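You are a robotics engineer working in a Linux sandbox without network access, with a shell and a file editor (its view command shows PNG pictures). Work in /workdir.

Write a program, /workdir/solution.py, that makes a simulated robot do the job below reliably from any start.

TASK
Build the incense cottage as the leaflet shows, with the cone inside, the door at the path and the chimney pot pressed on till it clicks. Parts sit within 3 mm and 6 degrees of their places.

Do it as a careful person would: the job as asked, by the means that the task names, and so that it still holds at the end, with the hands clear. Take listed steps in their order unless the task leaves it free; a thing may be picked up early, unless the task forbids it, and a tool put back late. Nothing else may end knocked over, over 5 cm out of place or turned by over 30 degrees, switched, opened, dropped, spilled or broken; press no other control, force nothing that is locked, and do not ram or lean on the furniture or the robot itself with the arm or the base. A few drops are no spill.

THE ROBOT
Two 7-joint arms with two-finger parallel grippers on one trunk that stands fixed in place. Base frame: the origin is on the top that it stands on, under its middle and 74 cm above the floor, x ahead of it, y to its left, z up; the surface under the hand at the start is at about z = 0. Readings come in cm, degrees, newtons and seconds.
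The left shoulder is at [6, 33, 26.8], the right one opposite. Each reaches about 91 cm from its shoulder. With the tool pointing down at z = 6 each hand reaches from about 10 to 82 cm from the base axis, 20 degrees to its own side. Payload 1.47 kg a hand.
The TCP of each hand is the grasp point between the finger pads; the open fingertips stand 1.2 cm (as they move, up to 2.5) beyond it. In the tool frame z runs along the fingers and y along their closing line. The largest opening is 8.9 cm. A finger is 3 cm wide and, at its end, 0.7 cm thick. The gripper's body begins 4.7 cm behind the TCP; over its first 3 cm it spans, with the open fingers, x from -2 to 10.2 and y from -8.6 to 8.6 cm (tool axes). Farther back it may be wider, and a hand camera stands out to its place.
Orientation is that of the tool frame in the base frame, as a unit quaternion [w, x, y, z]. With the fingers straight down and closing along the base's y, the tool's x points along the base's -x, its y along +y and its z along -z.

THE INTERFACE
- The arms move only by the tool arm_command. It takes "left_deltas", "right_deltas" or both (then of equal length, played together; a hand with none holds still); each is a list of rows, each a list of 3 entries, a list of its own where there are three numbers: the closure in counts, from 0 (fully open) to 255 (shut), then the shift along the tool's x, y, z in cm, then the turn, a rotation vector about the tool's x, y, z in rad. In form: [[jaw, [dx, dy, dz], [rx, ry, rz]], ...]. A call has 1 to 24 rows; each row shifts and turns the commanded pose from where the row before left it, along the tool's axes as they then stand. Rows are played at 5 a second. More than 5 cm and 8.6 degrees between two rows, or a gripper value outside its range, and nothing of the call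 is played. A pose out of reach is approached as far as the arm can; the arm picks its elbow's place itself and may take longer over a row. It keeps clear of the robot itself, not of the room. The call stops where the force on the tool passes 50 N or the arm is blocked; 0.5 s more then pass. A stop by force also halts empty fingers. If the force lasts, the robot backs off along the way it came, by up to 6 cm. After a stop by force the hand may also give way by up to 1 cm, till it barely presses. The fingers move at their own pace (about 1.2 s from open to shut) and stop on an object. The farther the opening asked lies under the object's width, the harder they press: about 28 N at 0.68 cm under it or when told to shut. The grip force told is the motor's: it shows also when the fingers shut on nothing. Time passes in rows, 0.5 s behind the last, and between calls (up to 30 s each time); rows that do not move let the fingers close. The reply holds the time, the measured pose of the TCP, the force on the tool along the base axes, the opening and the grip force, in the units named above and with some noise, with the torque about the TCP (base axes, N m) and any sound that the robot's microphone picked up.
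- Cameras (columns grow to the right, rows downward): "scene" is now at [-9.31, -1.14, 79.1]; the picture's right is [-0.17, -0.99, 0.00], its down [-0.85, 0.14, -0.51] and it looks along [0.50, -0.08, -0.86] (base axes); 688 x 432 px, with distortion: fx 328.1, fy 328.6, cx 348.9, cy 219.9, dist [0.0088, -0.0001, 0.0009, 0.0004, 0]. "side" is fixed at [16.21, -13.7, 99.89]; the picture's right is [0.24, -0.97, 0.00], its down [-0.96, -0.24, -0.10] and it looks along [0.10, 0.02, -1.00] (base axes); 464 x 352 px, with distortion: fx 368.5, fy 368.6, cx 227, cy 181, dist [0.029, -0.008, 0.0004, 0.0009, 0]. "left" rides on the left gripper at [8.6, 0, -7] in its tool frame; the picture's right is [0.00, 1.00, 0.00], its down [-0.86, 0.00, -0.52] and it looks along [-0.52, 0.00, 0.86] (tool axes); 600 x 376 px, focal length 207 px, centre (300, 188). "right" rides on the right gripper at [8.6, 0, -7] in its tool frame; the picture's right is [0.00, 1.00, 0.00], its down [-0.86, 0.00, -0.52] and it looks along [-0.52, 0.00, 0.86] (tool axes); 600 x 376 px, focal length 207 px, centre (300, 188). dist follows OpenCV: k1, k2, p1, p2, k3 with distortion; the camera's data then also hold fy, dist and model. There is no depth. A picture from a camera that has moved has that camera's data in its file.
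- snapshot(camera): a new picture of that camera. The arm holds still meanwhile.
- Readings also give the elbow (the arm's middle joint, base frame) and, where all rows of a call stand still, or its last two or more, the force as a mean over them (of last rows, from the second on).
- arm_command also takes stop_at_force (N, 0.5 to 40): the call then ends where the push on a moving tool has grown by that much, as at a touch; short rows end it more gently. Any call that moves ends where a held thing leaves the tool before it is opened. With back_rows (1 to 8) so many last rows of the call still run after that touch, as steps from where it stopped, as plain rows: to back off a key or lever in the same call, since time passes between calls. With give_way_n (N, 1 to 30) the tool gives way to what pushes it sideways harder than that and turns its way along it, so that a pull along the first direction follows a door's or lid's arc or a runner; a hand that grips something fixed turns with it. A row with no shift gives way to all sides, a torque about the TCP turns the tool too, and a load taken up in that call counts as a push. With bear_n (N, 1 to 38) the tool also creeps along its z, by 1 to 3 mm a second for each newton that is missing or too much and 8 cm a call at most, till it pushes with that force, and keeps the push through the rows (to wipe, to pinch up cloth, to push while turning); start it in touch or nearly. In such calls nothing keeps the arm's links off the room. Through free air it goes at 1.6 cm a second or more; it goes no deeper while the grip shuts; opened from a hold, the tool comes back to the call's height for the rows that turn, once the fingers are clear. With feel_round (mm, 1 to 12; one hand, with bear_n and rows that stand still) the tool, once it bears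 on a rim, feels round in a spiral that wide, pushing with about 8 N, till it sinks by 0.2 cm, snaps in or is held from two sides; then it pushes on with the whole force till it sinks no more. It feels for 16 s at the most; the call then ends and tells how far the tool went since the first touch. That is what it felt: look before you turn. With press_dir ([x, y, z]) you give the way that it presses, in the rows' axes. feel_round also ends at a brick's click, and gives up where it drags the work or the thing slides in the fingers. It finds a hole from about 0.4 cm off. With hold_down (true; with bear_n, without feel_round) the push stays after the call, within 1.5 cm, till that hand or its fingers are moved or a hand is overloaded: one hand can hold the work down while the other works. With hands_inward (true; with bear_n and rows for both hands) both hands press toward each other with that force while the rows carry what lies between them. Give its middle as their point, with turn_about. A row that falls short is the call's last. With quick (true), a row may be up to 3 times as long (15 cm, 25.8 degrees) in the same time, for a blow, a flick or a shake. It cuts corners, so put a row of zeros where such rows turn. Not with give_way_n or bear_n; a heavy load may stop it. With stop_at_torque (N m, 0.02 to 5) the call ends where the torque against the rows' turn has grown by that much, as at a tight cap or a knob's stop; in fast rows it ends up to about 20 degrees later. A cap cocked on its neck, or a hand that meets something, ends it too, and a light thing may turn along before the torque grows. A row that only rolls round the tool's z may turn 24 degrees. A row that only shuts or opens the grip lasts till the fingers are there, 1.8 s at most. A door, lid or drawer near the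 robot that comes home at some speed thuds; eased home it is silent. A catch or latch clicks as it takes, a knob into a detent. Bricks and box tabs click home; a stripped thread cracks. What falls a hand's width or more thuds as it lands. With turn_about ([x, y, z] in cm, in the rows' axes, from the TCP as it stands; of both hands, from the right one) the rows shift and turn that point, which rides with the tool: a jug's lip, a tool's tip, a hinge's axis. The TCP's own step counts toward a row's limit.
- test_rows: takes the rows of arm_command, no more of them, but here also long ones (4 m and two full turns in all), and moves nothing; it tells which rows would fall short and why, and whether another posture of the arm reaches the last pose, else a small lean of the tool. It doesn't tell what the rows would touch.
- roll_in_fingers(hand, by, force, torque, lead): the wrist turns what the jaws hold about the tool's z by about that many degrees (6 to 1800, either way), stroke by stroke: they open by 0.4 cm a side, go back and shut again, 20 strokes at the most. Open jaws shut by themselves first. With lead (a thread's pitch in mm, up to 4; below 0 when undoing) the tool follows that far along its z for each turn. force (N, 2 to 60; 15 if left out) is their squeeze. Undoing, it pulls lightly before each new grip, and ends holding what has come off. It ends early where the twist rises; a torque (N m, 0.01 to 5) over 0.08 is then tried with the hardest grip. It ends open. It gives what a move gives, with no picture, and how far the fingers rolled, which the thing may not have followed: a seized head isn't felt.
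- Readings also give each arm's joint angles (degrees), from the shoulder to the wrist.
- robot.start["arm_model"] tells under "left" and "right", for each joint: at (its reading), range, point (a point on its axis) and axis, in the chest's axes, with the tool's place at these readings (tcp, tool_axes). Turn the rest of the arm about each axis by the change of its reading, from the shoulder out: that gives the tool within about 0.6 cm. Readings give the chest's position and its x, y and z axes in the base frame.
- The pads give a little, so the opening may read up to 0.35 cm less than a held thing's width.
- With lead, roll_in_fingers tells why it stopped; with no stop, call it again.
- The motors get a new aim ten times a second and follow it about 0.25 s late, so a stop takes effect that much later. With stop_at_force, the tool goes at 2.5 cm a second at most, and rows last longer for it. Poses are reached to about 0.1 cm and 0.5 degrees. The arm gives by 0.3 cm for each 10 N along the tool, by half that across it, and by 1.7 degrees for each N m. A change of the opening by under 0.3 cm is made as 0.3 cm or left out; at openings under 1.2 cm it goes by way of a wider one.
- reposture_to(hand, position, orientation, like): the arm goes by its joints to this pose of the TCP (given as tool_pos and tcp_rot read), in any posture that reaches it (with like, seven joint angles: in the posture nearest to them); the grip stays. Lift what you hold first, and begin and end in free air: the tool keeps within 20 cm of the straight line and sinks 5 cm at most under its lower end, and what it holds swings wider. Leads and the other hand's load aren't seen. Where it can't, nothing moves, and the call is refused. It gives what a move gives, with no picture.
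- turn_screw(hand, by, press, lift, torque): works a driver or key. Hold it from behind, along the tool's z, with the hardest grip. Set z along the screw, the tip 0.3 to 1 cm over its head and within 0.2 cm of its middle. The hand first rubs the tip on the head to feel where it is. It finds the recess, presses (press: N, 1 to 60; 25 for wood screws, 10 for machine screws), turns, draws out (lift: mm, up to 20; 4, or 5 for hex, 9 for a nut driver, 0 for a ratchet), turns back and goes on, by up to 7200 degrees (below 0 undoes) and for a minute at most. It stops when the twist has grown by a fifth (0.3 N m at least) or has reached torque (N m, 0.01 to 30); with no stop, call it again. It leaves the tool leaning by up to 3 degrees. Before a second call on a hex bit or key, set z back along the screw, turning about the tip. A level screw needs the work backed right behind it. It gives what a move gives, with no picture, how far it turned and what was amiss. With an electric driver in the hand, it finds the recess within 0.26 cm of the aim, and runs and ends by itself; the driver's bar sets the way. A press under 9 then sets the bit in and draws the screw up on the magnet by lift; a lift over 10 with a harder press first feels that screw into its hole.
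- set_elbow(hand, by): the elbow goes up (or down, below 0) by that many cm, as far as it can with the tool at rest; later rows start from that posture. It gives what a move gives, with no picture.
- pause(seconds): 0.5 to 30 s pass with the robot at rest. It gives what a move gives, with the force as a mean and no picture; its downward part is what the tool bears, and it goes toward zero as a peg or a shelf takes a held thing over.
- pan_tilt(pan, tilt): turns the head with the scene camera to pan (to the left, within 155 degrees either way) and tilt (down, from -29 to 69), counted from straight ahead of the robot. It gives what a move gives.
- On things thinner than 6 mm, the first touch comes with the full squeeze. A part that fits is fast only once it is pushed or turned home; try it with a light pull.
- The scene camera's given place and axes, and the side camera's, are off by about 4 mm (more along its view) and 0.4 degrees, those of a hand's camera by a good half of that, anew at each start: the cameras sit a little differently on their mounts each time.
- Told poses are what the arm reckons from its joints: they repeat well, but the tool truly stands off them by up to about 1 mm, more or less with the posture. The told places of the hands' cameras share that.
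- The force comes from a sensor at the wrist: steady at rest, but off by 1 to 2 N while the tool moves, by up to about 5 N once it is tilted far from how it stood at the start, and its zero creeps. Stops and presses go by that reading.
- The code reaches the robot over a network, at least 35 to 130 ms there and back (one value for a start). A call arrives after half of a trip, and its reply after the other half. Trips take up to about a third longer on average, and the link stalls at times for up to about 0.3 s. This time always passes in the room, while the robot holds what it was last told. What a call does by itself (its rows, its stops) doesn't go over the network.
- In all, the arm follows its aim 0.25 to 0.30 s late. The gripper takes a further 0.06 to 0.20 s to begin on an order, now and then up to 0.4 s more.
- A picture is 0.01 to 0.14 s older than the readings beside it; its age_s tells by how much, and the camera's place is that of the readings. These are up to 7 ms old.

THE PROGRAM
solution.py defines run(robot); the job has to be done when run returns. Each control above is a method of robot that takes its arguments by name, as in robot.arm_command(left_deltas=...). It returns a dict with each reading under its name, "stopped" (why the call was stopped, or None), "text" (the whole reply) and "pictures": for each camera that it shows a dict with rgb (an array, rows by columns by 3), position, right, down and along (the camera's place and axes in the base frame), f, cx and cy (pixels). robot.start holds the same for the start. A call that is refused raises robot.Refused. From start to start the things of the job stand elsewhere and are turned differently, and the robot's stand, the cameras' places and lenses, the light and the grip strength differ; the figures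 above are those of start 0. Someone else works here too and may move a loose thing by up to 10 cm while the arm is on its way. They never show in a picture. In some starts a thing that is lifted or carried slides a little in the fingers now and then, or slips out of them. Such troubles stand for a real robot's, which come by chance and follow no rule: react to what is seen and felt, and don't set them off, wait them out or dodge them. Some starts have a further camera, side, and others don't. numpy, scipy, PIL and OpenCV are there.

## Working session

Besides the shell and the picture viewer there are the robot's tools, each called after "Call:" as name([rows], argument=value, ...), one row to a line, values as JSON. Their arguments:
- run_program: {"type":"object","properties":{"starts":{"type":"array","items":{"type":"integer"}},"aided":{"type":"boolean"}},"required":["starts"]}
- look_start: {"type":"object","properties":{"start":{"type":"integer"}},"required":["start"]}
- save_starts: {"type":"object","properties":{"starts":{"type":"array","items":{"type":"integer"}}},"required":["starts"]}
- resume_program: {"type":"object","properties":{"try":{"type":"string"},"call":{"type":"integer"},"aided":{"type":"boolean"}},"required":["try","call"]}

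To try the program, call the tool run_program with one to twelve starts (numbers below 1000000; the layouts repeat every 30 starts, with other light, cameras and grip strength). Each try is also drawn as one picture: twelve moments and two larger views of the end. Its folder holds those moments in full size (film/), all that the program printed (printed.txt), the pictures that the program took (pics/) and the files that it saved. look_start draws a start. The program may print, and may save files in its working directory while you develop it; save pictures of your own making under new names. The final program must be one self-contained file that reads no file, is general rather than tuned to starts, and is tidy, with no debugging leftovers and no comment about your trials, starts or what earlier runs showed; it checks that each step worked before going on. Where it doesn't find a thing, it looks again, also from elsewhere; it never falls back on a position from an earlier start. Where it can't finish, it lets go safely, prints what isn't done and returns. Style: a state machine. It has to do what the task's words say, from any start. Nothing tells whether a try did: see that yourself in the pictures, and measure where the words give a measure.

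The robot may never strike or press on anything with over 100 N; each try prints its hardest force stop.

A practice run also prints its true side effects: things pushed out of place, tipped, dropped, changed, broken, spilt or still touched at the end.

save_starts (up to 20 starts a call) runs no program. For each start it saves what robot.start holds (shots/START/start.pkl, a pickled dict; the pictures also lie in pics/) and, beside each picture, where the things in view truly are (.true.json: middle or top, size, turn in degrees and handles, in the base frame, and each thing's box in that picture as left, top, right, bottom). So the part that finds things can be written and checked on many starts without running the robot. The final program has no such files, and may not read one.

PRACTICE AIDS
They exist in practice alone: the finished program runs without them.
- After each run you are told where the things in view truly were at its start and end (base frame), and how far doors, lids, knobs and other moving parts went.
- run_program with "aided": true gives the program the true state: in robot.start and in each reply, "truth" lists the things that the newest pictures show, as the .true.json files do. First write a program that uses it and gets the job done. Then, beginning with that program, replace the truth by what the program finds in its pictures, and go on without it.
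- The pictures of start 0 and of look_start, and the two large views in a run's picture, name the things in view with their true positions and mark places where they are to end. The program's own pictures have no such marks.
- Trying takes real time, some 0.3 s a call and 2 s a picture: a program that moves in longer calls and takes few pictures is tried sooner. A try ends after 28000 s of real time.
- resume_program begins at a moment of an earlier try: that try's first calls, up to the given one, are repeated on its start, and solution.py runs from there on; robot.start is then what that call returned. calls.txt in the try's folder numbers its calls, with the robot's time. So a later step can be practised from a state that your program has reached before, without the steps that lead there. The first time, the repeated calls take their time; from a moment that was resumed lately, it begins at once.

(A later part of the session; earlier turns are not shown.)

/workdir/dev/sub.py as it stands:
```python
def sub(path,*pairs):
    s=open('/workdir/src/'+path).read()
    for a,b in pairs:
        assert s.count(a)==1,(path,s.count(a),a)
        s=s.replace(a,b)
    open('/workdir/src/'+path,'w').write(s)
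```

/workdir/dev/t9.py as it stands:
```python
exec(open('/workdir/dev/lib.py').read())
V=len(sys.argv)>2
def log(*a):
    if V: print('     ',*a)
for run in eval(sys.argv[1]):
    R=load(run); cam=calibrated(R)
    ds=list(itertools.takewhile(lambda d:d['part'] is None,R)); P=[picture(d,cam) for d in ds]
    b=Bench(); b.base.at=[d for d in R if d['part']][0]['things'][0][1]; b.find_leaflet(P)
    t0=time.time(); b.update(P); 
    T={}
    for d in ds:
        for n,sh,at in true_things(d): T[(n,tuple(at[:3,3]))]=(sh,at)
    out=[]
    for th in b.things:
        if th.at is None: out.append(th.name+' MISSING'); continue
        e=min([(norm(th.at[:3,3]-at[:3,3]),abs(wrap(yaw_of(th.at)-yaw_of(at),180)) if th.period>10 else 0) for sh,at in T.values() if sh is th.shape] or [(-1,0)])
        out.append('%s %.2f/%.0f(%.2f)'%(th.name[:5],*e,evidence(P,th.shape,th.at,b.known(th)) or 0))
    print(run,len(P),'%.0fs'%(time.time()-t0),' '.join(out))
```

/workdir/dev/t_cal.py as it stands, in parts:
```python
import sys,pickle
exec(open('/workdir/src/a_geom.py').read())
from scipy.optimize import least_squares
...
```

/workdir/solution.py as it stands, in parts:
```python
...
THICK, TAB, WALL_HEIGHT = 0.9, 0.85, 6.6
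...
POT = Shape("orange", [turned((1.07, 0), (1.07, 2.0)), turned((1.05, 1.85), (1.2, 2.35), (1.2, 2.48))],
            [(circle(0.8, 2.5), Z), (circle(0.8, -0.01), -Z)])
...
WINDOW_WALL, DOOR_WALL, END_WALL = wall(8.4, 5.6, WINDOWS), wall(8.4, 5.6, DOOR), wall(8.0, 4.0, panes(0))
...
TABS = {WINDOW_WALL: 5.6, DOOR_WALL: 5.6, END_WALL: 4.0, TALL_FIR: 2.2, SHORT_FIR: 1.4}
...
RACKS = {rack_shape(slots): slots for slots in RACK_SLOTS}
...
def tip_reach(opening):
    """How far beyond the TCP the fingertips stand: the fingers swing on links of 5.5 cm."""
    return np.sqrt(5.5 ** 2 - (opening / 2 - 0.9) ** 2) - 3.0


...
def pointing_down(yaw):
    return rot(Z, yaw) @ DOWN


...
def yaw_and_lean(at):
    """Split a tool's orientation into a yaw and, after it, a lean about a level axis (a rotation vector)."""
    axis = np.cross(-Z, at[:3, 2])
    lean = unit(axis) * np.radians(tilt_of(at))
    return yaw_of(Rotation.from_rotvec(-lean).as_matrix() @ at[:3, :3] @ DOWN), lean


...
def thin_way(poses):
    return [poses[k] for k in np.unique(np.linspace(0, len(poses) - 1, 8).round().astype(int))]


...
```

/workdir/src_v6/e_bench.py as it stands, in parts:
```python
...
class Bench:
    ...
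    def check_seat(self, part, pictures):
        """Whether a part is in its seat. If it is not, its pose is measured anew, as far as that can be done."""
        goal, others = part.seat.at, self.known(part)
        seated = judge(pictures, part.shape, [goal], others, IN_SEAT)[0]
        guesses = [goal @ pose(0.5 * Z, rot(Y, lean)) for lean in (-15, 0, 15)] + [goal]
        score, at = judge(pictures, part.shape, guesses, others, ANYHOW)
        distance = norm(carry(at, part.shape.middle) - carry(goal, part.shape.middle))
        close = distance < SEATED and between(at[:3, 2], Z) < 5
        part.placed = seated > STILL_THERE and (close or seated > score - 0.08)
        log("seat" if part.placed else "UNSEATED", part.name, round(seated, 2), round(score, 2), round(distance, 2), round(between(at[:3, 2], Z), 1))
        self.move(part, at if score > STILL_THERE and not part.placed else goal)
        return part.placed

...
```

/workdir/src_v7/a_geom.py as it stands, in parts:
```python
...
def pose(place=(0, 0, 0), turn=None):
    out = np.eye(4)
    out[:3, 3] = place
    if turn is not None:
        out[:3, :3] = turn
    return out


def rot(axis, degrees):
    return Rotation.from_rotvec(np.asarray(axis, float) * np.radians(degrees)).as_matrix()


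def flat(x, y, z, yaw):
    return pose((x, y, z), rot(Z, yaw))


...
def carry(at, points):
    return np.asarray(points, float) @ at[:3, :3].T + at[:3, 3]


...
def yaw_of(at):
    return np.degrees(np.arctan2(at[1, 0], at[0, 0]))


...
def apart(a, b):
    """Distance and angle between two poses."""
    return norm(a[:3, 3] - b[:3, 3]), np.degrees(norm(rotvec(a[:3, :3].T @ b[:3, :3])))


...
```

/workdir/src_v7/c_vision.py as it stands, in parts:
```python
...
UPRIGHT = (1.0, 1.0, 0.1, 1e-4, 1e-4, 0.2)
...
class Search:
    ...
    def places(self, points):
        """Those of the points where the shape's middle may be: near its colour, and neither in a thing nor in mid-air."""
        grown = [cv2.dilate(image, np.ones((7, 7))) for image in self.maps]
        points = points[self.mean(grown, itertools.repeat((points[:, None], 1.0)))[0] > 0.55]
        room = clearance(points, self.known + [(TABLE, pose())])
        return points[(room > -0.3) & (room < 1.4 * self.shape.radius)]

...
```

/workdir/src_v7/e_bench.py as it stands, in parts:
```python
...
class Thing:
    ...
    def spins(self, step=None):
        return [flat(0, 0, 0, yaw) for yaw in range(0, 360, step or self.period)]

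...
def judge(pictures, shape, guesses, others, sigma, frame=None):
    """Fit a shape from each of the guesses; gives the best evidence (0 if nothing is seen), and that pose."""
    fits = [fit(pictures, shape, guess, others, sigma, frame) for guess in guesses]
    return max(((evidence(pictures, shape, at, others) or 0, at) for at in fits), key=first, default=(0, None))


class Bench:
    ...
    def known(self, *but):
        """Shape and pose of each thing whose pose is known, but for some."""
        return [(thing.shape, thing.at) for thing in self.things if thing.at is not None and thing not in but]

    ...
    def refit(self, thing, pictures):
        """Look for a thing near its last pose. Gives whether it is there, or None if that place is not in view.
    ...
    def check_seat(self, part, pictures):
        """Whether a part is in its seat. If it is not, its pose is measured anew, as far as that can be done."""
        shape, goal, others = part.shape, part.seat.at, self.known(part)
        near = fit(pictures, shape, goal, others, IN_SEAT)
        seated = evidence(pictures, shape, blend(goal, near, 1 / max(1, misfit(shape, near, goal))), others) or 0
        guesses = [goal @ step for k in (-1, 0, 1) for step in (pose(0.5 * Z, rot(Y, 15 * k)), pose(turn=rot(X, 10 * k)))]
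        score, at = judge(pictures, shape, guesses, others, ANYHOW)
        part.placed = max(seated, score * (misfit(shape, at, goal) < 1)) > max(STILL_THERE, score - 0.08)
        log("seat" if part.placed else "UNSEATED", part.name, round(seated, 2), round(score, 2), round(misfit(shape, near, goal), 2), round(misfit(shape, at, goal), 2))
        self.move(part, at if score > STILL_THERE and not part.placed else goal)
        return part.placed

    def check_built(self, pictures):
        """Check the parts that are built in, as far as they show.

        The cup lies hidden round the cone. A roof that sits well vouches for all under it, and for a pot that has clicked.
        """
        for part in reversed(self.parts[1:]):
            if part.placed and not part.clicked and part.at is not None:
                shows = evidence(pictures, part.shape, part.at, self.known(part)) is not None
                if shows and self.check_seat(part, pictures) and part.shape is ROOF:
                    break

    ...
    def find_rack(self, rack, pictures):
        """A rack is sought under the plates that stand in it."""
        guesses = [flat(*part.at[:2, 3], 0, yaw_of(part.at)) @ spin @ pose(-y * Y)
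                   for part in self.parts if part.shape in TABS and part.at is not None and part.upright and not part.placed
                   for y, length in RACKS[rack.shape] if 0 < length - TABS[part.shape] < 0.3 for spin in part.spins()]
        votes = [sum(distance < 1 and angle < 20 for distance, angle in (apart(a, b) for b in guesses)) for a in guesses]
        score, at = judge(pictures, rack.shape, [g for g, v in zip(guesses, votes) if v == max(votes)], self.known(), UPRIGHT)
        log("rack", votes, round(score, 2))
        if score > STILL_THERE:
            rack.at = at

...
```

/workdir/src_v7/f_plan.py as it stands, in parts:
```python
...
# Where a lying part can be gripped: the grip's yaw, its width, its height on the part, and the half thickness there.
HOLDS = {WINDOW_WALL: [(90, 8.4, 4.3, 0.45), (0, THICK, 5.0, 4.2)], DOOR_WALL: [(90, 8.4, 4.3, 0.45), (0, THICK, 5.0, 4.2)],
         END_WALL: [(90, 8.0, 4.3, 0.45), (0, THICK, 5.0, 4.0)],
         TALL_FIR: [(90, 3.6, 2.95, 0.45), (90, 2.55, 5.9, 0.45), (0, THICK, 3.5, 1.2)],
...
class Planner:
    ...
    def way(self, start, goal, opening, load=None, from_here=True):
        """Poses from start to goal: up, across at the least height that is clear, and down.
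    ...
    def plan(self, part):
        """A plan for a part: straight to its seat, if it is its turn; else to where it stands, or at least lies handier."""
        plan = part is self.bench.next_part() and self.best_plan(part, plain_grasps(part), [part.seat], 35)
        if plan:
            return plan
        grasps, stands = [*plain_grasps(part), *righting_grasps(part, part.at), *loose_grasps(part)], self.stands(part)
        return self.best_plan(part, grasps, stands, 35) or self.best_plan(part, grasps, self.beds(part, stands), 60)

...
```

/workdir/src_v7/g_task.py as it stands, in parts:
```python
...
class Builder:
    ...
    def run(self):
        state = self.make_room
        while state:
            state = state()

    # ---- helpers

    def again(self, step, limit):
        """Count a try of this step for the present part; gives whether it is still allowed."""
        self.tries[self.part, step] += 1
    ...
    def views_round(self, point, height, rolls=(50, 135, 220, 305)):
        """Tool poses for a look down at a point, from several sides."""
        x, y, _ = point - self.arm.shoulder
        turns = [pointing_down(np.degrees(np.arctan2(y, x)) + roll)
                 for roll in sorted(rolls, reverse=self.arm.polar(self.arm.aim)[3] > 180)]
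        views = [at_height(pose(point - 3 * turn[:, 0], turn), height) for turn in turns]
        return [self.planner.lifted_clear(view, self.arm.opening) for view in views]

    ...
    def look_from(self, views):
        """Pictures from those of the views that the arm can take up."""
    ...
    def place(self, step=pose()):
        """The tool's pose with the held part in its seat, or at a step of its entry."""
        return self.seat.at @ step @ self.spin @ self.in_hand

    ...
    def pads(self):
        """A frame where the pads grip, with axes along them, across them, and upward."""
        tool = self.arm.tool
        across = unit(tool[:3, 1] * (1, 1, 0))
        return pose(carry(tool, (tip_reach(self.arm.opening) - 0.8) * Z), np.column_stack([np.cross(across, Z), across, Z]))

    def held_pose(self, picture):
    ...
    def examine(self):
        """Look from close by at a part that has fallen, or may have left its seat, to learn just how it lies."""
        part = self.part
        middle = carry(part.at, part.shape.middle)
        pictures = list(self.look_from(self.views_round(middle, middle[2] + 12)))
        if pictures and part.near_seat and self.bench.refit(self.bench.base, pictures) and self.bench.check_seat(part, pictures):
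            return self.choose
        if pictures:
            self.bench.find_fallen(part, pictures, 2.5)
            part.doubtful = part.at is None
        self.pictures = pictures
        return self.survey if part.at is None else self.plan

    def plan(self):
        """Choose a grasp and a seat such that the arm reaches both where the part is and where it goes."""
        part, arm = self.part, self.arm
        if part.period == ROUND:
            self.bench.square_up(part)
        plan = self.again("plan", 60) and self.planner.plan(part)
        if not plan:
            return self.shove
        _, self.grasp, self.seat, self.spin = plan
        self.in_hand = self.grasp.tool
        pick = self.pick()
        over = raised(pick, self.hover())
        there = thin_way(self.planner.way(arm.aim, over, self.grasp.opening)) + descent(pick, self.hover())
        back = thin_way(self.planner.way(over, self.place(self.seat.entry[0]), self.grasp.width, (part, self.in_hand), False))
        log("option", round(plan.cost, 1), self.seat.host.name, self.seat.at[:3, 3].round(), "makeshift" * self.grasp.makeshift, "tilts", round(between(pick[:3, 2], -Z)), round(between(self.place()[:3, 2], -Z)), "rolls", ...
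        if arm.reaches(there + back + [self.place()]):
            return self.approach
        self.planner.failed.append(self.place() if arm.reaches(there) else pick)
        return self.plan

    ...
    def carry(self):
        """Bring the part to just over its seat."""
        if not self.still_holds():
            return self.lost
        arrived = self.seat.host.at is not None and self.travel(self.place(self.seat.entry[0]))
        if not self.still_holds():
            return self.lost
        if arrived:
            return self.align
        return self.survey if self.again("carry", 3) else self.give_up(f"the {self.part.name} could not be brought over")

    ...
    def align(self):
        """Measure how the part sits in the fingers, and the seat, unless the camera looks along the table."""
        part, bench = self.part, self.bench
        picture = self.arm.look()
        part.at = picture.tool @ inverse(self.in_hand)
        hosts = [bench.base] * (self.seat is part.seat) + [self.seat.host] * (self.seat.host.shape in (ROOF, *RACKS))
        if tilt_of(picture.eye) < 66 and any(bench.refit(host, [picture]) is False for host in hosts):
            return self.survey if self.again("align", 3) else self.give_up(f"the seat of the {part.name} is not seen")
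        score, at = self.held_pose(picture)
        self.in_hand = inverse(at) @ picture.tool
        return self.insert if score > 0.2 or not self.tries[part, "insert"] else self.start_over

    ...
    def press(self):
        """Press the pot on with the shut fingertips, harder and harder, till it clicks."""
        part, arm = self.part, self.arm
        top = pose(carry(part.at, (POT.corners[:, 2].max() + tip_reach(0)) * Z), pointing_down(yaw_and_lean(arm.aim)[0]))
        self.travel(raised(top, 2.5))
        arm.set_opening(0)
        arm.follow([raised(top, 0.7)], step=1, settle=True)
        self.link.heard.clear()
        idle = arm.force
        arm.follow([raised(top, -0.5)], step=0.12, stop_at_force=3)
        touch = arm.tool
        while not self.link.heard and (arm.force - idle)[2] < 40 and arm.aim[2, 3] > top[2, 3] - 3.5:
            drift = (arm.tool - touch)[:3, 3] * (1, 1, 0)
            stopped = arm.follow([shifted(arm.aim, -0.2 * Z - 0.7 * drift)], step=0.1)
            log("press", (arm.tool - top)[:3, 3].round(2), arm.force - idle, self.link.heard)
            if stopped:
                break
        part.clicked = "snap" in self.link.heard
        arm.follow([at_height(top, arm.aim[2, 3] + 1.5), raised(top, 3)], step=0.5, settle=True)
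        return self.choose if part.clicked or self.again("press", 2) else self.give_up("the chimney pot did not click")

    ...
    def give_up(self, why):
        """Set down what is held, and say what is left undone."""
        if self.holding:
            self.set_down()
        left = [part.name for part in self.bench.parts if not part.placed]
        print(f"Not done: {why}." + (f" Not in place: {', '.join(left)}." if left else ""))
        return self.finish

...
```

```bash
cd /workdir && grep -n -B2 -A4 "def wrap" src/a_geom.py; cat > /tmp/e9.py <<'EOF'
import re
exec(open('/workdir/dev/sub.py').read())
s=open('/workdir/src/a_geom.py').read()
s,n=re.subn(r'def wrap\(.*?\n\n\n','',s,flags=re.S,count=1); assert n==1
open('/workdir/src/a_geom.py','w').write(s)
sub('c_vision.py',("Those of the points where the shape's middle may be: near its colour, and neither in a thing nor in mid-air.","Those points where the shape's middle may be: near its colour, and neither in a thing nor in mid-air."))
sub('e_bench.py',
("""        guesses = [goal @ step for k in (-1, 0, 1) for step in (pose(0.5 * Z, rot(Y, 15 * k)), pose(turn=rot(X, 10 * k)))]
""","""        guesses = [goal @ pose(0.5 * Z, rot(Y, lean)) for lean in (-15, 0, 15)]
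        guesses += [goal @ pose(turn=rot(X, lean)) for lean in (-10, 0, 10)]
"""),
("The cup lies hidden round the cone. A roof that sits well vouches for all under it, and for a pot that has clicked.","The cup lies hidden round the cone. A roof that sits well vouches for all that is under it,\n        and for a pot that has clicked onto it."),
("""        guesses = [flat(*part.at[:2, 3], 0, yaw_of(part.at)) @ spin @ pose(-y * Y)
                   for part in self.parts if part.shape in TABS and part.at is not None and part.upright and not part.placed
                   for y, length in RACKS[rack.shape] if 0 < length - TABS[part.shape] < 0.3 for spin in part.spins()]
        votes = [sum(distance < 1 and angle < 20 for distance, angle in (apart(a, b) for b in guesses)) for a in guesses]
        score, at = judge(pictures, rack.shape, [g for g, v in zip(guesses, votes) if v == max(votes)], self.known(), UPRIGHT)
        log("rack", votes, round(score, 2))
""","""        plates = [part for part in self.parts if part.shape in TABS and part.at is not None and not part.placed]
        guesses = [flat(*part.at[:2, 3], 0, yaw_of(part.at)) @ spin @ pose(-y * Y) for part in plates if part.upright
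                   for y, length in RACKS[rack.shape] if 0 < length - TABS[part.shape] < 0.3 for spin in part.spins()]
        counts = [sum(np.less(apart(a, b), (1, 20)).all() for b in guesses) for a in guesses]
        agreed = [guess for guess, count in zip(guesses, counts) if count == max(counts)]
        score, at = judge(pictures, rack.shape, agreed, self.known(), UPRIGHT)
        log("rack", counts, round(score, 2))
"""))
sub('f_plan.py',
("""HOLDS = {WINDOW_WALL: [(90, 8.4, 4.3, 0.45), (0, THICK, 5.0, 4.2)], DOOR_WALL""","""HOLDS = {WINDOW_WALL: [(90, 8.4, 4.3, 0.45), (0, THICK, 5.0, 4.2)],\n         DOOR_WALL"""),
("A plan for a part: straight to its seat, if it is its turn; else to where it stands, or at least lies handier.","Straight to its seat, if it is the part's turn; else to where it stands, or at least lies handier."))
sub('g_task.py',
("""        return pose(carry(tool, (tip_reach(self.arm.opening) - 0.8) * Z), np.column_stack([np.cross(across, Z), across, Z]))
""","""        axes = np.column_stack([np.cross(across, Z), across, Z])
        return pose(carry(tool, (tip_reach(self.arm.opening) - 0.8) * Z), axes)
"""),
("""        part = self.part
        middle = carry(part.at, part.shape.middle)
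        pictures = list(self.look_from(self.views_round(middle, middle[2] + 12)))
        if pictures and part.near_seat and self.bench.refit(self.bench.base, pictures) and self.bench.check_seat(part, pictures):
            return self.choose
        if pictures:
            self.bench.find_fallen""","""        part, bench = self.part, self.bench
        middle = carry(part.at, part.shape.middle)
        pictures = list(self.look_from(self.views_round(middle, middle[2] + 12)))
        if pictures and part.near_seat and bench.refit(bench.base, pictures) and bench.check_seat(part, pictures):
            return self.choose
        if pictures:
            bench.find_fallen"""),
("""        back = thin_way(self.planner.way(over, self.place(self.seat.entry[0]), self.grasp.width, (part, self.in_hand), False))
""","""        back = self.planner.way(over, self.place(self.seat.entry[0]), self.grasp.width, (part, self.in_hand), False)
"""),
("there + back + [","there + thin_way(back) + ["),
("could not be brought over","could not be carried"),
("""        top = pose(carry(part.at, (POT.corners[:, 2].max() + tip_reach(0)) * Z), pointing_down(yaw_and_lean(arm.aim)[0]))
""","""        yaw, _ = yaw_and_lean(arm.aim)
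        top = pose(carry(part.at, (POT.corners[:, 2].max() + tip_reach(0)) * Z), pointing_down(yaw))
"""),
("""        while state:
            state = state()
""","""        while state:
            try:
                state = state()
            except self.link.robot.Refused as refusal:
                self.arm.aim = self.arm.tool
                state = self.give_up(f"the robot refused a call ({refusal})")
"""))
EOF
python3 /tmp/e9.py && ./build.sh final && awk 'length>120' solution.py; grep -n -i "log(\|truth\|debug\|start [0-9]\|trial\|open(" solution.py; timeout 200 python3 dev/t9.py "['053_start77','053_start80']" | tail -3; sed -n 60,235p src/a_geom.py
```

```text
64-
65-
66:def wrap(angle, period=360.0):
67-    return (angle + period / 2) % period - period / 2
68-
69-
70-def norm(v, axis=-1):
507:        def misses(trial):
510:                                   in zip(scene(trial), matches)])
674:        """Better a pose by random trials, in ever smaller steps."""
679:            trials = np.array([nudged(at, pose(carry(at, self.shape.middle)), step) for step in steps])
680:            scores = self.score(trials, self.gap * (0.3 + 1.5 * share))
681:            at = trials[scores.argmax()]
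702:            trials = np.repeat(rest[None], len(likely[level]), axis=0)
703:            trials[:, :2, 3] += likely[level] - (x, y)
704:            scores = self.score(trials, 1.3 * self.gap)
705:            found += [(scores[k], trials[k]) for k in np.argsort(-scores)[:30] if scores[k] > 0.25]


def yaw_of(at):
    return np.degrees(np.arctan2(at[1, 0], at[0, 0]))


def norm(v, axis=-1):
    return np.linalg.norm(v, axis=axis)


def unit(v):
    v = np.asarray(v, float)
    return v / np.maximum(norm(v), 1e-9)[..., None]


def between(a, b):
    """The angle between two directions."""
    return np.degrees(np.arccos(np.clip(unit(a) @ unit(b), -1, 1)))


def turn_onto(a, b):
    """The least turn that takes one direction to another."""
    return rot(unit(np.cross(a, b)), between(a, b))


def first(entry):
    return entry[0]


def apart(a, b):
    """Distance and angle between two poses."""
    return norm(a[:3, 3] - b[:3, 3]), np.degrees(norm(rotvec(a[:3, :3].T @ b[:3, :3])))


class Solid:
    """A convex body: its corners, its bounding planes and its edges."""

    def __init__(self, corners):
        self.corners = np.array(corners, float)
        hull = ConvexHull(self.corners)
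        self.planes = np.unique(hull.equations.round(5) + 0.0, axis=0)
        self.facets = self.corners[hull.simplices]
        self.edges = []
        for i, (facet, others) in enumerate(zip(hull.simplices, hull.neighbors)):
            for k, j in enumerate(others):
                n1, n2 = hull.equations[[i, j], :3]
                if i < j and n1 @ n2 < 0.9999:
                    self.edges.append((*self.corners[np.delete(facet, k)], n1, n2))

    def depth(self, points):
        """Signed distance of the points from the surface (never too large), negative inside."""
        return (points @ self.planes[:, :3].T + self.planes[:, 3]).max(axis=-1)

    def scatter(self, step):
        """Points strewn over the surface, about a step apart."""
        a, b, c = self.facets.transpose(1, 0, 2)
        area = norm(np.cross(b - a, c - a)) / 2
        random = np.random.default_rng(0)
        picks = random.choice(len(area), int(area.sum() / step ** 2) + 1, p=area / area.sum())
        return (self.facets[picks] * random.dirichlet((1, 1, 1), len(picks))[..., None]).sum(axis=1)

    def hides(self, eye, points, slack=0.03):
        """Whether the solid stands between the eye and each point."""
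        start = self.planes[:, :3] @ eye + self.planes[:, 3] + slack
        rate = (points - eye) @ self.planes[:, :3].T
        cut = -start / np.where(np.abs(rate) < 1e-9, 1e-9, rate)
        enter = np.where(rate < -1e-9, cut, 0).max(axis=1)
        leave = np.where(rate >= -1e-9, cut, 1).min(axis=1)
        return np.maximum(enter, 0) < np.minimum(leave, 1)


def box(x0, x1, y0, y1, z0, z1):
    return Solid(list(itertools.product((x0, x1), (y0, y1), (z0, z1))))


def plate(outline, thickness):
    """A convex outline in x and z, thick along y."""
    return Solid([(x, y, z) for x, z in outline for y in (-thickness / 2, thickness / 2)])


def circle(radius, z, x=0.0, y=0.0, sides=24):
    angles = np.arange(sides) * 2 * np.pi / sides
    return [(x + radius * np.cos(a), y + radius * np.sin(a), z) for a in angles]


def turned(*profile):
    """A round body from (radius, z) pairs."""
    return Solid([p for radius, z in profile for p in circle(radius, z)])


def oblong(x, y, length, width, z):
    return [(x + a * length / 2, y + b * width / 2, z) for a, b in ((-1, -1), (1, -1), (1, 1), (-1, 1))]


def thin_out(points, count):
    return points[np.linspace(0, len(points) - 1, min(count, len(points))).astype(int)]


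class Shape:
    """A thing's model: convex solids, and marks (outlines drawn on a face, with that face's normal).

    It is kept as points along its edges, for fitting, and points on its faces, for finding.
    """

    def __init__(self, colour, solids, marks=(), step=0.25):
        self.colour, self.solids = colour, solids
        self.corners = np.vstack([s.corners for s in solids])
        self.middle = (self.corners.min(axis=0) + self.corners.max(axis=0)) / 2
        self.radius = norm(self.corners - self.middle).max()
        lines = [edge for solid in solids for edge in solid.edges]
        for outline, normal in marks:
            ring = np.array(outline, float)
            lines += [(a, b, normal, normal) for a, b in zip(ring, np.roll(ring, -1, axis=0))]
        rows = []
        for a, b, n1, n2 in lines:
            count = max(1, round(norm(b - a) / step))
            rows += [(a + (b - a) * (k + 0.5) / count, unit(b - a), n1, n2) for k in range(count)]
        point, along, n1, n2 = np.array(rows).transpose(1, 0, 2)
        side = unit(n1 - n2) * 0.02
        bare = (self.depth(point + 0.01 * n1 - side) > 0) & (self.depth(point + 0.01 * n2 + side) > 0)
        bare &= (self.depth(point + 0.01 * n1 + side) > 0) & (self.depth(point + 0.01 * n2 - side) > 0)
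        self.point, self.along, self.n1, self.n2 = point[bare], along[bare], n1[bare], n2[bare]
        bend = (self.n1 * self.n2).sum(axis=1)
        self.is_mark = bend > 0.99995
        self.is_sharp = (bend < 0.85) | self.is_mark
        self.skin = np.vstack([self.point[~self.is_mark]] + [s.scatter(2 * step) for s in solids])
        self.skin = self.skin[self.depth(self.skin) > -0.01]

    def depth(self, points):
        return np.min([s.depth(points) for s in self.solids], axis=0)

    def hides(self, at, eye, points):
        """Whether the shape stands between the eye and each point."""
        back = inverse(at)
        eye, points = carry(back, eye), carry(back, points)
        near = norm(np.cross(unit(points - eye), self.middle - eye)) < self.radius
        if near.any():
            near[near] = np.any([s.hides(eye, points[near]) for s in self.solids], axis=0)
        return near


def lowest(shape, at):
    return (shape.corners @ at[2, :3]).min() + at[2, 3]


def highest(shape, at):
    return (shape.corners @ at[2, :3]).max() + at[2, 3]


def resting(shape, turn, place):
    """The pose, turned so, with the shape's middle over a place and its lowest point at that height."""
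    return pose(place - turn @ shape.middle * (1, 1, 0) - lowest(shape, pose(turn=turn)) * Z, turn)


def clearance(points, things):
    """About how far each point is from the nearest of the things."""
    return np.min([shape.depth(carry(inverse(at), points)) for shape, at in things], axis=0)


ROOMY = 2.0


def gap(shape, at, other, other_at):
    """About how far two things are apart, up to ROOMY."""
    least = ROOMY
    if norm(carry(at, shape.middle) - carry(other_at, other.middle)) < shape.radius + other.radius + ROOMY:
        for a, b, a_in_b in ((shape, other, inverse(other_at) @ at), (other, shape, inverse(at) @ other_at)):
            points = carry(a_in_b, a.skin)
            near = ((points > b.corners.min(axis=0) - ROOMY) & (points < b.corners.max(axis=0) + ROOMY)).all(axis=1)
            least = b.depth(points[near]).min(initial=least)
    return leastTraceback (most recent call last):
  File "/workdir/dev/t9.py", line 16, in <module>
    e=min([(norm(th.at[:3,3]-at[:3,3]),abs(wrap(yaw_of(th.at)-yaw_of(at),180)) if th.period>10 else 0) for sh,at in T.values() if sh is th.shape] or [(-1,0)])
                                           ^^^^
NameError: name 'wrap' is not defined. Did you mean: 'Grasp'?
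```

```bash
cd /workdir && grep -n "def wrap" dev/lib.py; cat dev/lib.py | head -40; cat build.sh; ls; wc -l solution.py
```

```text
"""Loads the sources into one namespace for offline work."""
import glob,json,pickle,sys,time,os
os.chdir('/workdir')
for _f in sorted(glob.glob('/workdir/src/*.py')):
    exec(compile(open(_f).read(),_f,'exec'))
SH={'cottage base':(BASE,0),'door wall':(DOOR_WALL,2),'two-window wall':(WINDOW_WALL,2),'end wall':(END_WALL,2),'tall fir':(TALL_FIR,2),'short fir':(SHORT_FIR,2),'burner cup':(CUP,0),'incense cone':(CONE,0),'cottage roof':(ROOF,0),'chimney pot':(POT,0)}
def truth(s):
    th={}
    for f in glob.glob(f'/workdir/shots/{s%30}/pics/*.true.json'):
        for t in json.load(open(f))['things']: th[(t['name'],tuple(t['centre']))]=t
    out=[(t['name'],SH[t['name']][0],flat(*t['centre'][:2],SH[t['name']][1],t['yaw'])) for t in th.values() if t['name'] in SH]
    for n,_,at in list(out):
        if n=='two-window wall': out.append(('rack',RACK,shifted(at,[0,0,-2])))
        if n=='short fir': out.append(('rack',RACK,at@pose([0,5.2,-2])))
    return out
def tool_of(r,h):
    w,x,y,z=r[h+'_tcp_rot']; return pose(r[h+'_tool_pos'],Rotation.from_quat([x,y,z,w]).as_matrix())
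def draw(p,things,scale=2,col=(0,255,0),im=None,others=()):
    if im is None: im=cv2.resize(np.clip(p.rgb,0,255).astype(np.uint8)[...,::-1],None,fx=scale,fy=scale,interpolation=cv2.INTER_CUBIC)
    for sh,at in things:
        i,px,n,rim=p.outline(sh,at,others)
        for q in px: cv2.circle(im,tuple(np.int32(np.round(((q+.5)*scale-.5)*8))),4,col,-1,cv2.LINE_AA,3)
    return im
def mont(ims,cols,flip=True):
    ims=[i[::-1,::-1] if flip else i for i in ims]
    h=max(i.shape[0] for i in ims); w=max(i.shape[1] for i in ims)
    out=np.zeros(((len(ims)+cols-1)//cols*h,cols*w,3),np.uint8)
    for k,i in enumerate(ims): out[k//cols*h:k//cols*h+i.shape[0],k%cols*w:k%cols*w+i.shape[1]]=i
    return out
def show(at): return '(%.2f %.2f %.2f yaw %.1f tilt %.1f)'%(*at[:3,3],yaw_of(at),between(at[:3,2],Z))
def load(run):
    return pickle.load(open(glob.glob(f'/workdir/runs/{run}*/rec.pkl')[0],'rb'))
def picture(d,camera=None):
    if camera is None:
        camera=Camera(); camera.correction=d['correction']; camera.grey=d['grey']; camera.calibrated=d['calibrated']
    return Picture(d['data'],camera,d['tool'],d['opening'])
def crop(p,pt,things,half=45,sc=7,extra=(),others=()):
    im=draw(p,things,sc,others=others)
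    for pts,col in extra:
        for q in p.project(pts): cv2.circle(im,tuple(np.int32(np.round(((q+.5)*sc-.5)*8))),6,col,-1,cv2.LINE_AA,3)
#!/bin/sh
cd /workdir
if [ "$1" = final ]; then cat src/*.py | grep -v '^ *log(' > solution.py; else cat src/*.py dev/footer.py $1 > solution.py; fi
python3 -c "import ast;ast.parse(open('solution.py').read())"
build.sh
dev
pics
runs
shots
solution.py
solution_v6.py
src
src_v1
src_v2
src_v3
src_v4
src_v6
src_v7
start0
tab.py
tab.txt
view
2011 solution.py
```

```bash
cd /workdir && echo "def wrap(a,p=360.): return (a+p/2)%p-p/2" >> dev/lib.py && timeout 400 python3 dev/t9.py "['053_start77','053_start80']" 2>&1 | tail -40; ./build.sh final; wc -l solution.py; grep -n "wrap(\|log(" solution.py; python3 -m pyflakes solution.py 2>&1 | head
```

```text
053_start77 8 13s base 0.02/0(0.95) rack 0.07/0(0.84) rack 0.06/0(0.83) burne 0.10/0(0.91) incen 0.13/0(0.98) two-w 0.05/1(0.93) outer 0.08/0(0.96) inner 0.17/0(0.95) door  0.12/1(0.92) roof 0.05/0(0.90) chimn 0.09/0(0.95) short 0.10/0(0.93) tall  0.10/1(0.91)
053_start80 8 11s base 0.02/0(0.97) rack 0.12/0(0.79) rack 0.08/1(0.76) burne 0.08/0(0.87) incen 0.06/0(1.00) two-w 0.10/0(0.92) outer 0.07/1(0.96) inner 0.13/0(0.91) door  0.05/0(0.93) roof 0.02/0(0.89) chimn 0.04/0(0.97) short 0.06/1(0.91) tall  0.02/1(0.91)
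2011 solution.py
python3.13: No module named pyflakes
```

```bash
cd /workdir && diff -r src src_v7 | head -400
```

```text
diff -r src/a_geom.py src_v7/a_geom.py
65a66,69
> def wrap(angle, period=360.0):
>     return (angle + period / 2) % period - period / 2
> 
> 
diff -r src/c_vision.py src_v7/c_vision.py
347c347
<         """Those points where the shape's middle may be: near its colour, and neither in a thing nor in mid-air."""
---
>         """Those of the points where the shape's middle may be: near its colour, and neither in a thing nor in mid-air."""
diff -r src/e_bench.py src_v7/e_bench.py
264,265c264
<         guesses = [goal @ pose(0.5 * Z, rot(Y, lean)) for lean in (-15, 0, 15)]
<         guesses += [goal @ pose(turn=rot(X, lean)) for lean in (-10, 0, 10)]
---
>         guesses = [goal @ step for k in (-1, 0, 1) for step in (pose(0.5 * Z, rot(Y, 15 * k)), pose(turn=rot(X, 10 * k)))]
275,276c274
<         The cup lies hidden round the cone. A roof that sits well vouches for all that is under it,
<         and for a pot that has clicked onto it.
---
>         The cup lies hidden round the cone. A roof that sits well vouches for all under it, and for a pot that has clicked.
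298,299c296,297
<         plates = [part for part in self.parts if part.shape in TABS and part.at is not None and not part.placed]
<         guesses = [flat(*part.at[:2, 3], 0, yaw_of(part.at)) @ spin @ pose(-y * Y) for part in plates if part.upright
---
>         guesses = [flat(*part.at[:2, 3], 0, yaw_of(part.at)) @ spin @ pose(-y * Y)
>                    for part in self.parts if part.shape in TABS and part.at is not None and part.upright and not part.placed
301,304c299,301
<         counts = [sum(np.less(apart(a, b), (1, 20)).all() for b in guesses) for a in guesses]
<         agreed = [guess for guess, count in zip(guesses, counts) if count == max(counts)]
<         score, at = judge(pictures, rack.shape, agreed, self.known(), UPRIGHT)
<         log("rack", counts, round(score, 2))
---
>         votes = [sum(distance < 1 and angle < 20 for distance, angle in (apart(a, b) for b in guesses)) for a in guesses]
>         score, at = judge(pictures, rack.shape, [g for g, v in zip(guesses, votes) if v == max(votes)], self.known(), UPRIGHT)
>         log("rack", votes, round(score, 2))
diff -r src/f_plan.py src_v7/f_plan.py
9,10c9
< HOLDS = {WINDOW_WALL: [(90, 8.4, 4.3, 0.45), (0, THICK, 5.0, 4.2)],
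<          DOOR_WALL: [(90, 8.4, 4.3, 0.45), (0, THICK, 5.0, 4.2)],
---
> HOLDS = {WINDOW_WALL: [(90, 8.4, 4.3, 0.45), (0, THICK, 5.0, 4.2)], DOOR_WALL: [(90, 8.4, 4.3, 0.45), (0, THICK, 5.0, 4.2)],
240c239
<         """Straight to its seat, if it is the part's turn; else to where it stands, or at least lies handier."""
---
>         """A plan for a part: straight to its seat, if it is its turn; else to where it stands, or at least lies handier."""
diff -r src/g_task.py src_v7/g_task.py
29,33c29
<             try:
<                 state = state()
<             except self.link.robot.Refused as refusal:
<                 self.arm.aim = self.arm.tool
<                 state = self.give_up(f"the robot refused a call ({refusal})")
---
>             state = state()
131,132c127
<         axes = np.column_stack([np.cross(across, Z), across, Z])
<         return pose(carry(tool, (tip_reach(self.arm.opening) - 0.8) * Z), axes)
---
>         return pose(carry(tool, (tip_reach(self.arm.opening) - 0.8) * Z), np.column_stack([np.cross(across, Z), across, Z]))
241c236
<         part, bench = self.part, self.bench
---
>         part = self.part
244c239
<         if pictures and part.near_seat and bench.refit(bench.base, pictures) and bench.check_seat(part, pictures):
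---
>         if pictures and part.near_seat and self.bench.refit(self.bench.base, pictures) and self.bench.check_seat(part, pictures):
247c242
<             bench.find_fallen(part, pictures, 2.5)
---
>             self.bench.find_fallen(part, pictures, 2.5)
265c260
<         back = self.planner.way(over, self.place(self.seat.entry[0]), self.grasp.width, (part, self.in_hand), False)
---
>         back = thin_way(self.planner.way(over, self.place(self.seat.entry[0]), self.grasp.width, (part, self.in_hand), False))
267c262
<         if arm.reaches(there + thin_way(back) + [self.place()]):
---
>         if arm.reaches(there + back + [self.place()]):
355c350
<         return self.survey if self.again("carry", 3) else self.give_up(f"the {self.part.name} could not be carried")
---
>         return self.survey if self.again("carry", 3) else self.give_up(f"the {self.part.name} could not be brought over")
449,450c444
<         yaw, _ = yaw_and_lean(arm.aim)
<         top = pose(carry(part.at, (POT.corners[:, 2].max() + tip_reach(0)) * Z), pointing_down(yaw))
---
>         top = pose(carry(part.at, (POT.corners[:, 2].max() + tip_reach(0)) * Z), pointing_down(yaw_and_lean(arm.aim)[0]))
```

Call:
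run_program(starts=[117,118], aided=false)

```text
start 117: the program ran to its end; ended at 521 s after 318 calls; force stops 0; side effects: none; picture: runs/054_start117/film.png
truly, at the start (base frame, cm): cottage base middle [36.3, -12.0, 1.2], turned -91.0 degrees; door wall middle [22.6, 6.7, 4.9], turned -64.0 degrees; two-window wall middle [27.3, 9.0, 4.9], turned -64.0 degrees; end wall middle [24.3, -30.7, 4.9], turned -89.0 degrees; end wall middle [29.5, -30.6, 4.9], turned -89.0 degrees; tall fir middle [32.0, 11.3, 6.0], turned -64.0 degrees; short fir middle [19.1, -30.8, 4.5], turned -89.0 degrees; burner cup middle [20.9, -14.3, 1.1], turned -124.0 degrees; incense cone middle [13.1, -21.8, 1.7], turned 24.0 degrees; cottage roof middle [50.5, -8.0, 3.6], turned -90.0 degrees; chimney pot middle [47.8, -24.5, 1.3], turned -46.0 degrees; mould divider middle [35.8, -53.5, 4.7], turned -90.0 degrees; mould divider middle [31.2, -53.5, 4.7], turned -90.0 degrees; mould divider middle [40.4, -53.5, 4.7], turned -90.0 degrees; mould divider middle [26.6, -53.5, 4.7], turned -90.0 degrees; divider rack middle [33.5, -53.5, 1.0], turned -90.0 degrees
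truly, at the end (base frame, cm): cottage base middle [36.3, -12.0, 1.2], turned -91.0 degrees; door wall middle [34.2, -8.8, 5.3], turned 90.0 degrees; two-window wall middle [41.4, -8.8, 5.3], turned 89.0 degrees; end wall middle [37.7, -13.6, 5.3], turned 180.0 degrees; end wall middle [37.9, -4.1, 5.3], turned 179.0 degrees; tall fir middle [40.3, -18.8, 6.4], turned -91.0 degrees; short fir middle [33.8, -19.6, 4.9], turned 90.0 degrees; burner cup middle [37.8, -8.7, 2.6], turned -123.0 degrees; incense cone middle [37.9, -8.7, 4.7], turned 43.0 degrees; cottage roof middle [37.8, -8.8, 12.0], turned 89.0 degrees; chimney pot middle [37.8, -8.8, 15.9], turned -46.0 degrees; cottage leaflet middle [64.9, -12.0, 13.3], turned -90.0 degrees; vanity slab middle [36.0, 49.0, 1.0], turned -90.0 degrees; panel rack middle [24.3, -30.7, 1.0], turned -89.0 degrees; wall rack middle [27.3, 9.0, 1.0], turned -64.0 degrees

start 118: the program ran to its end; ended at 459 s after 278 calls; force stops 0; side effects: none; picture: runs/054_start118/film.png
truly, at the start (base frame, cm): cottage base middle [36.6, -12.9, 1.2], turned -89.0 degrees; door wall middle [30.2, 10.0, 4.9], turned -93.0 degrees; two-window wall middle [35.4, 9.7, 4.9], turned -93.0 degrees; end wall middle [36.8, -30.7, 4.9], turned -91.0 degrees; end wall middle [42.0, -30.8, 4.9], turned -91.0 degrees; tall fir middle [40.6, 9.4, 6.0], turned -93.0 degrees; short fir middle [31.6, -30.6, 4.5], turned -91.0 degrees; burner cup middle [25.0, -2.2, 1.1], turned -138.0 degrees; incense cone middle [18.8, -26.2, 1.7], turned -42.0 degrees; cottage roof middle [50.5, -8.0, 3.6], turned -90.0 degrees; chimney pot middle [49.1, -35.9, 1.3], turned 153.0 degrees; mould divider middle [40.4, -53.5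, 4.7], turned -90.0 degrees; mould divider middle [35.8, -53.5, 4.7], turned -90.0 degrees; cottage leaflet middle [64.9, -12.0, 13.3], turned -90.0 degrees; mould divider middle [31.2, -53.5, 4.7], turned -90.0 degrees; mould divider middle [26.6, -53.5, 4.7], turned -90.0 degrees
truly, at the end (base frame, cm): cottage base middle [36.6, -12.9, 1.2], turned -89.0 degrees; door wall middle [34.4, -9.7, 5.3], turned 92.0 degrees; two-window wall middle [41.5, -9.6, 5.3], turned 91.0 degrees; end wall middle [38.0, -14.4, 5.3], turned 1.0 degrees; end wall middle [37.9, -4.9, 5.3], turned -179.0 degrees; tall fir middle [40.7, -19.6, 6.4], turned 93.0 degrees; short fir middle [34.2, -20.6, 4.9], turned -89.0 degrees; burner cup middle [37.9, -9.6, 2.6], turned -137.0 degrees; incense cone middle [38.0, -9.7, 4.7], turned 60.0 degrees; cottage roof middle [38.0, -9.6, 12.0], turned 91.0 degrees; chimney pot middle [38.0, -9.6, 15.9], turned -24.0 degrees; panel rack middle [36.7, -30.7, 1.0], turned -91.0 degrees; cottage leaflet middle [64.9, -12.0, 13.3], turned -90.0 degrees; vanity slab middle [36.0, 49.0, 1.0], turned -90.0 degrees; wall rack middle [35.4, 9.7, 1.0], turned -93.0 degrees
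```

```bash
cd /workdir && ls runs/054_start117; cat runs/054_start11*/printed.txt; cat dev/chk.py; cp solution.py solution_v8.py; cp -r src src_v8
```

```text
calls.txt
film
film.png
pics
printed.txt
solution.py
# chk.py run-prefix : errors of the end state, from the last truth of each thing
import sys,pickle,glob,numpy as np
SEATS={'burner cup':[(-3.2,1.4,2.6,None)],'incense cone':[(-3.2,1.4,4.7,None)],'two-window wall':[(-3.2,4.95,5.28,0)],'door wall':[(-3.2,-2.15,5.28,0)],'end wall':[(-7.95,1.4,5.28,90),(1.55,1.4,5.28,90)],'cottage roof':[(-3.2,1.4,12.0,0)],'chimney pot':[(-3.2,1.4,15.9,None)],'short fir':[(7.6,-2.5,4.9,0)],'tall fir':[(6.8,4.0,6.4,0)]}
for run in sorted(glob.glob('/workdir/runs/%s*/rec.pkl'%sys.argv[1])):
    R=pickle.load(open(run,'rb')); last={}
    for d in R:
        names=[t['name'] for t in d['truth'] or []]
        for n in set(names):
            ts=[t for t in d['truth'] if t['name']==n]
            if n!='end wall' or len(ts)==2: last[n]=ts
    b=last['cottage base'][0]; a=np.radians(b['yaw']); Rz=np.array([[np.cos(a),-np.sin(a)],[np.sin(a),np.cos(a)]]); out=[]; worst=0
    for n,ss in SEATS.items():
        for t in last.get(n,[]):
            e=min(np.linalg.norm(np.array(t['centre'])-(*(b['centre'][:2]+Rz@s[:2]),s[2])) for s in ss); worst=max(worst,e)
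            ya=0 if ss[0][3] is None else abs((t['yaw']-b['yaw']-ss[0][3]+90)%180-90)
            if e>0.22 or t['tilt']>2 or ya>3: out.append('%s %.2f tilt %d yaw %d'%(n,e,t['tilt'],ya))
    print(run.split('/')[-2],'worst %.2f'%worst,'pot',last['chimney pot'][0]['centre'][2],out)
```

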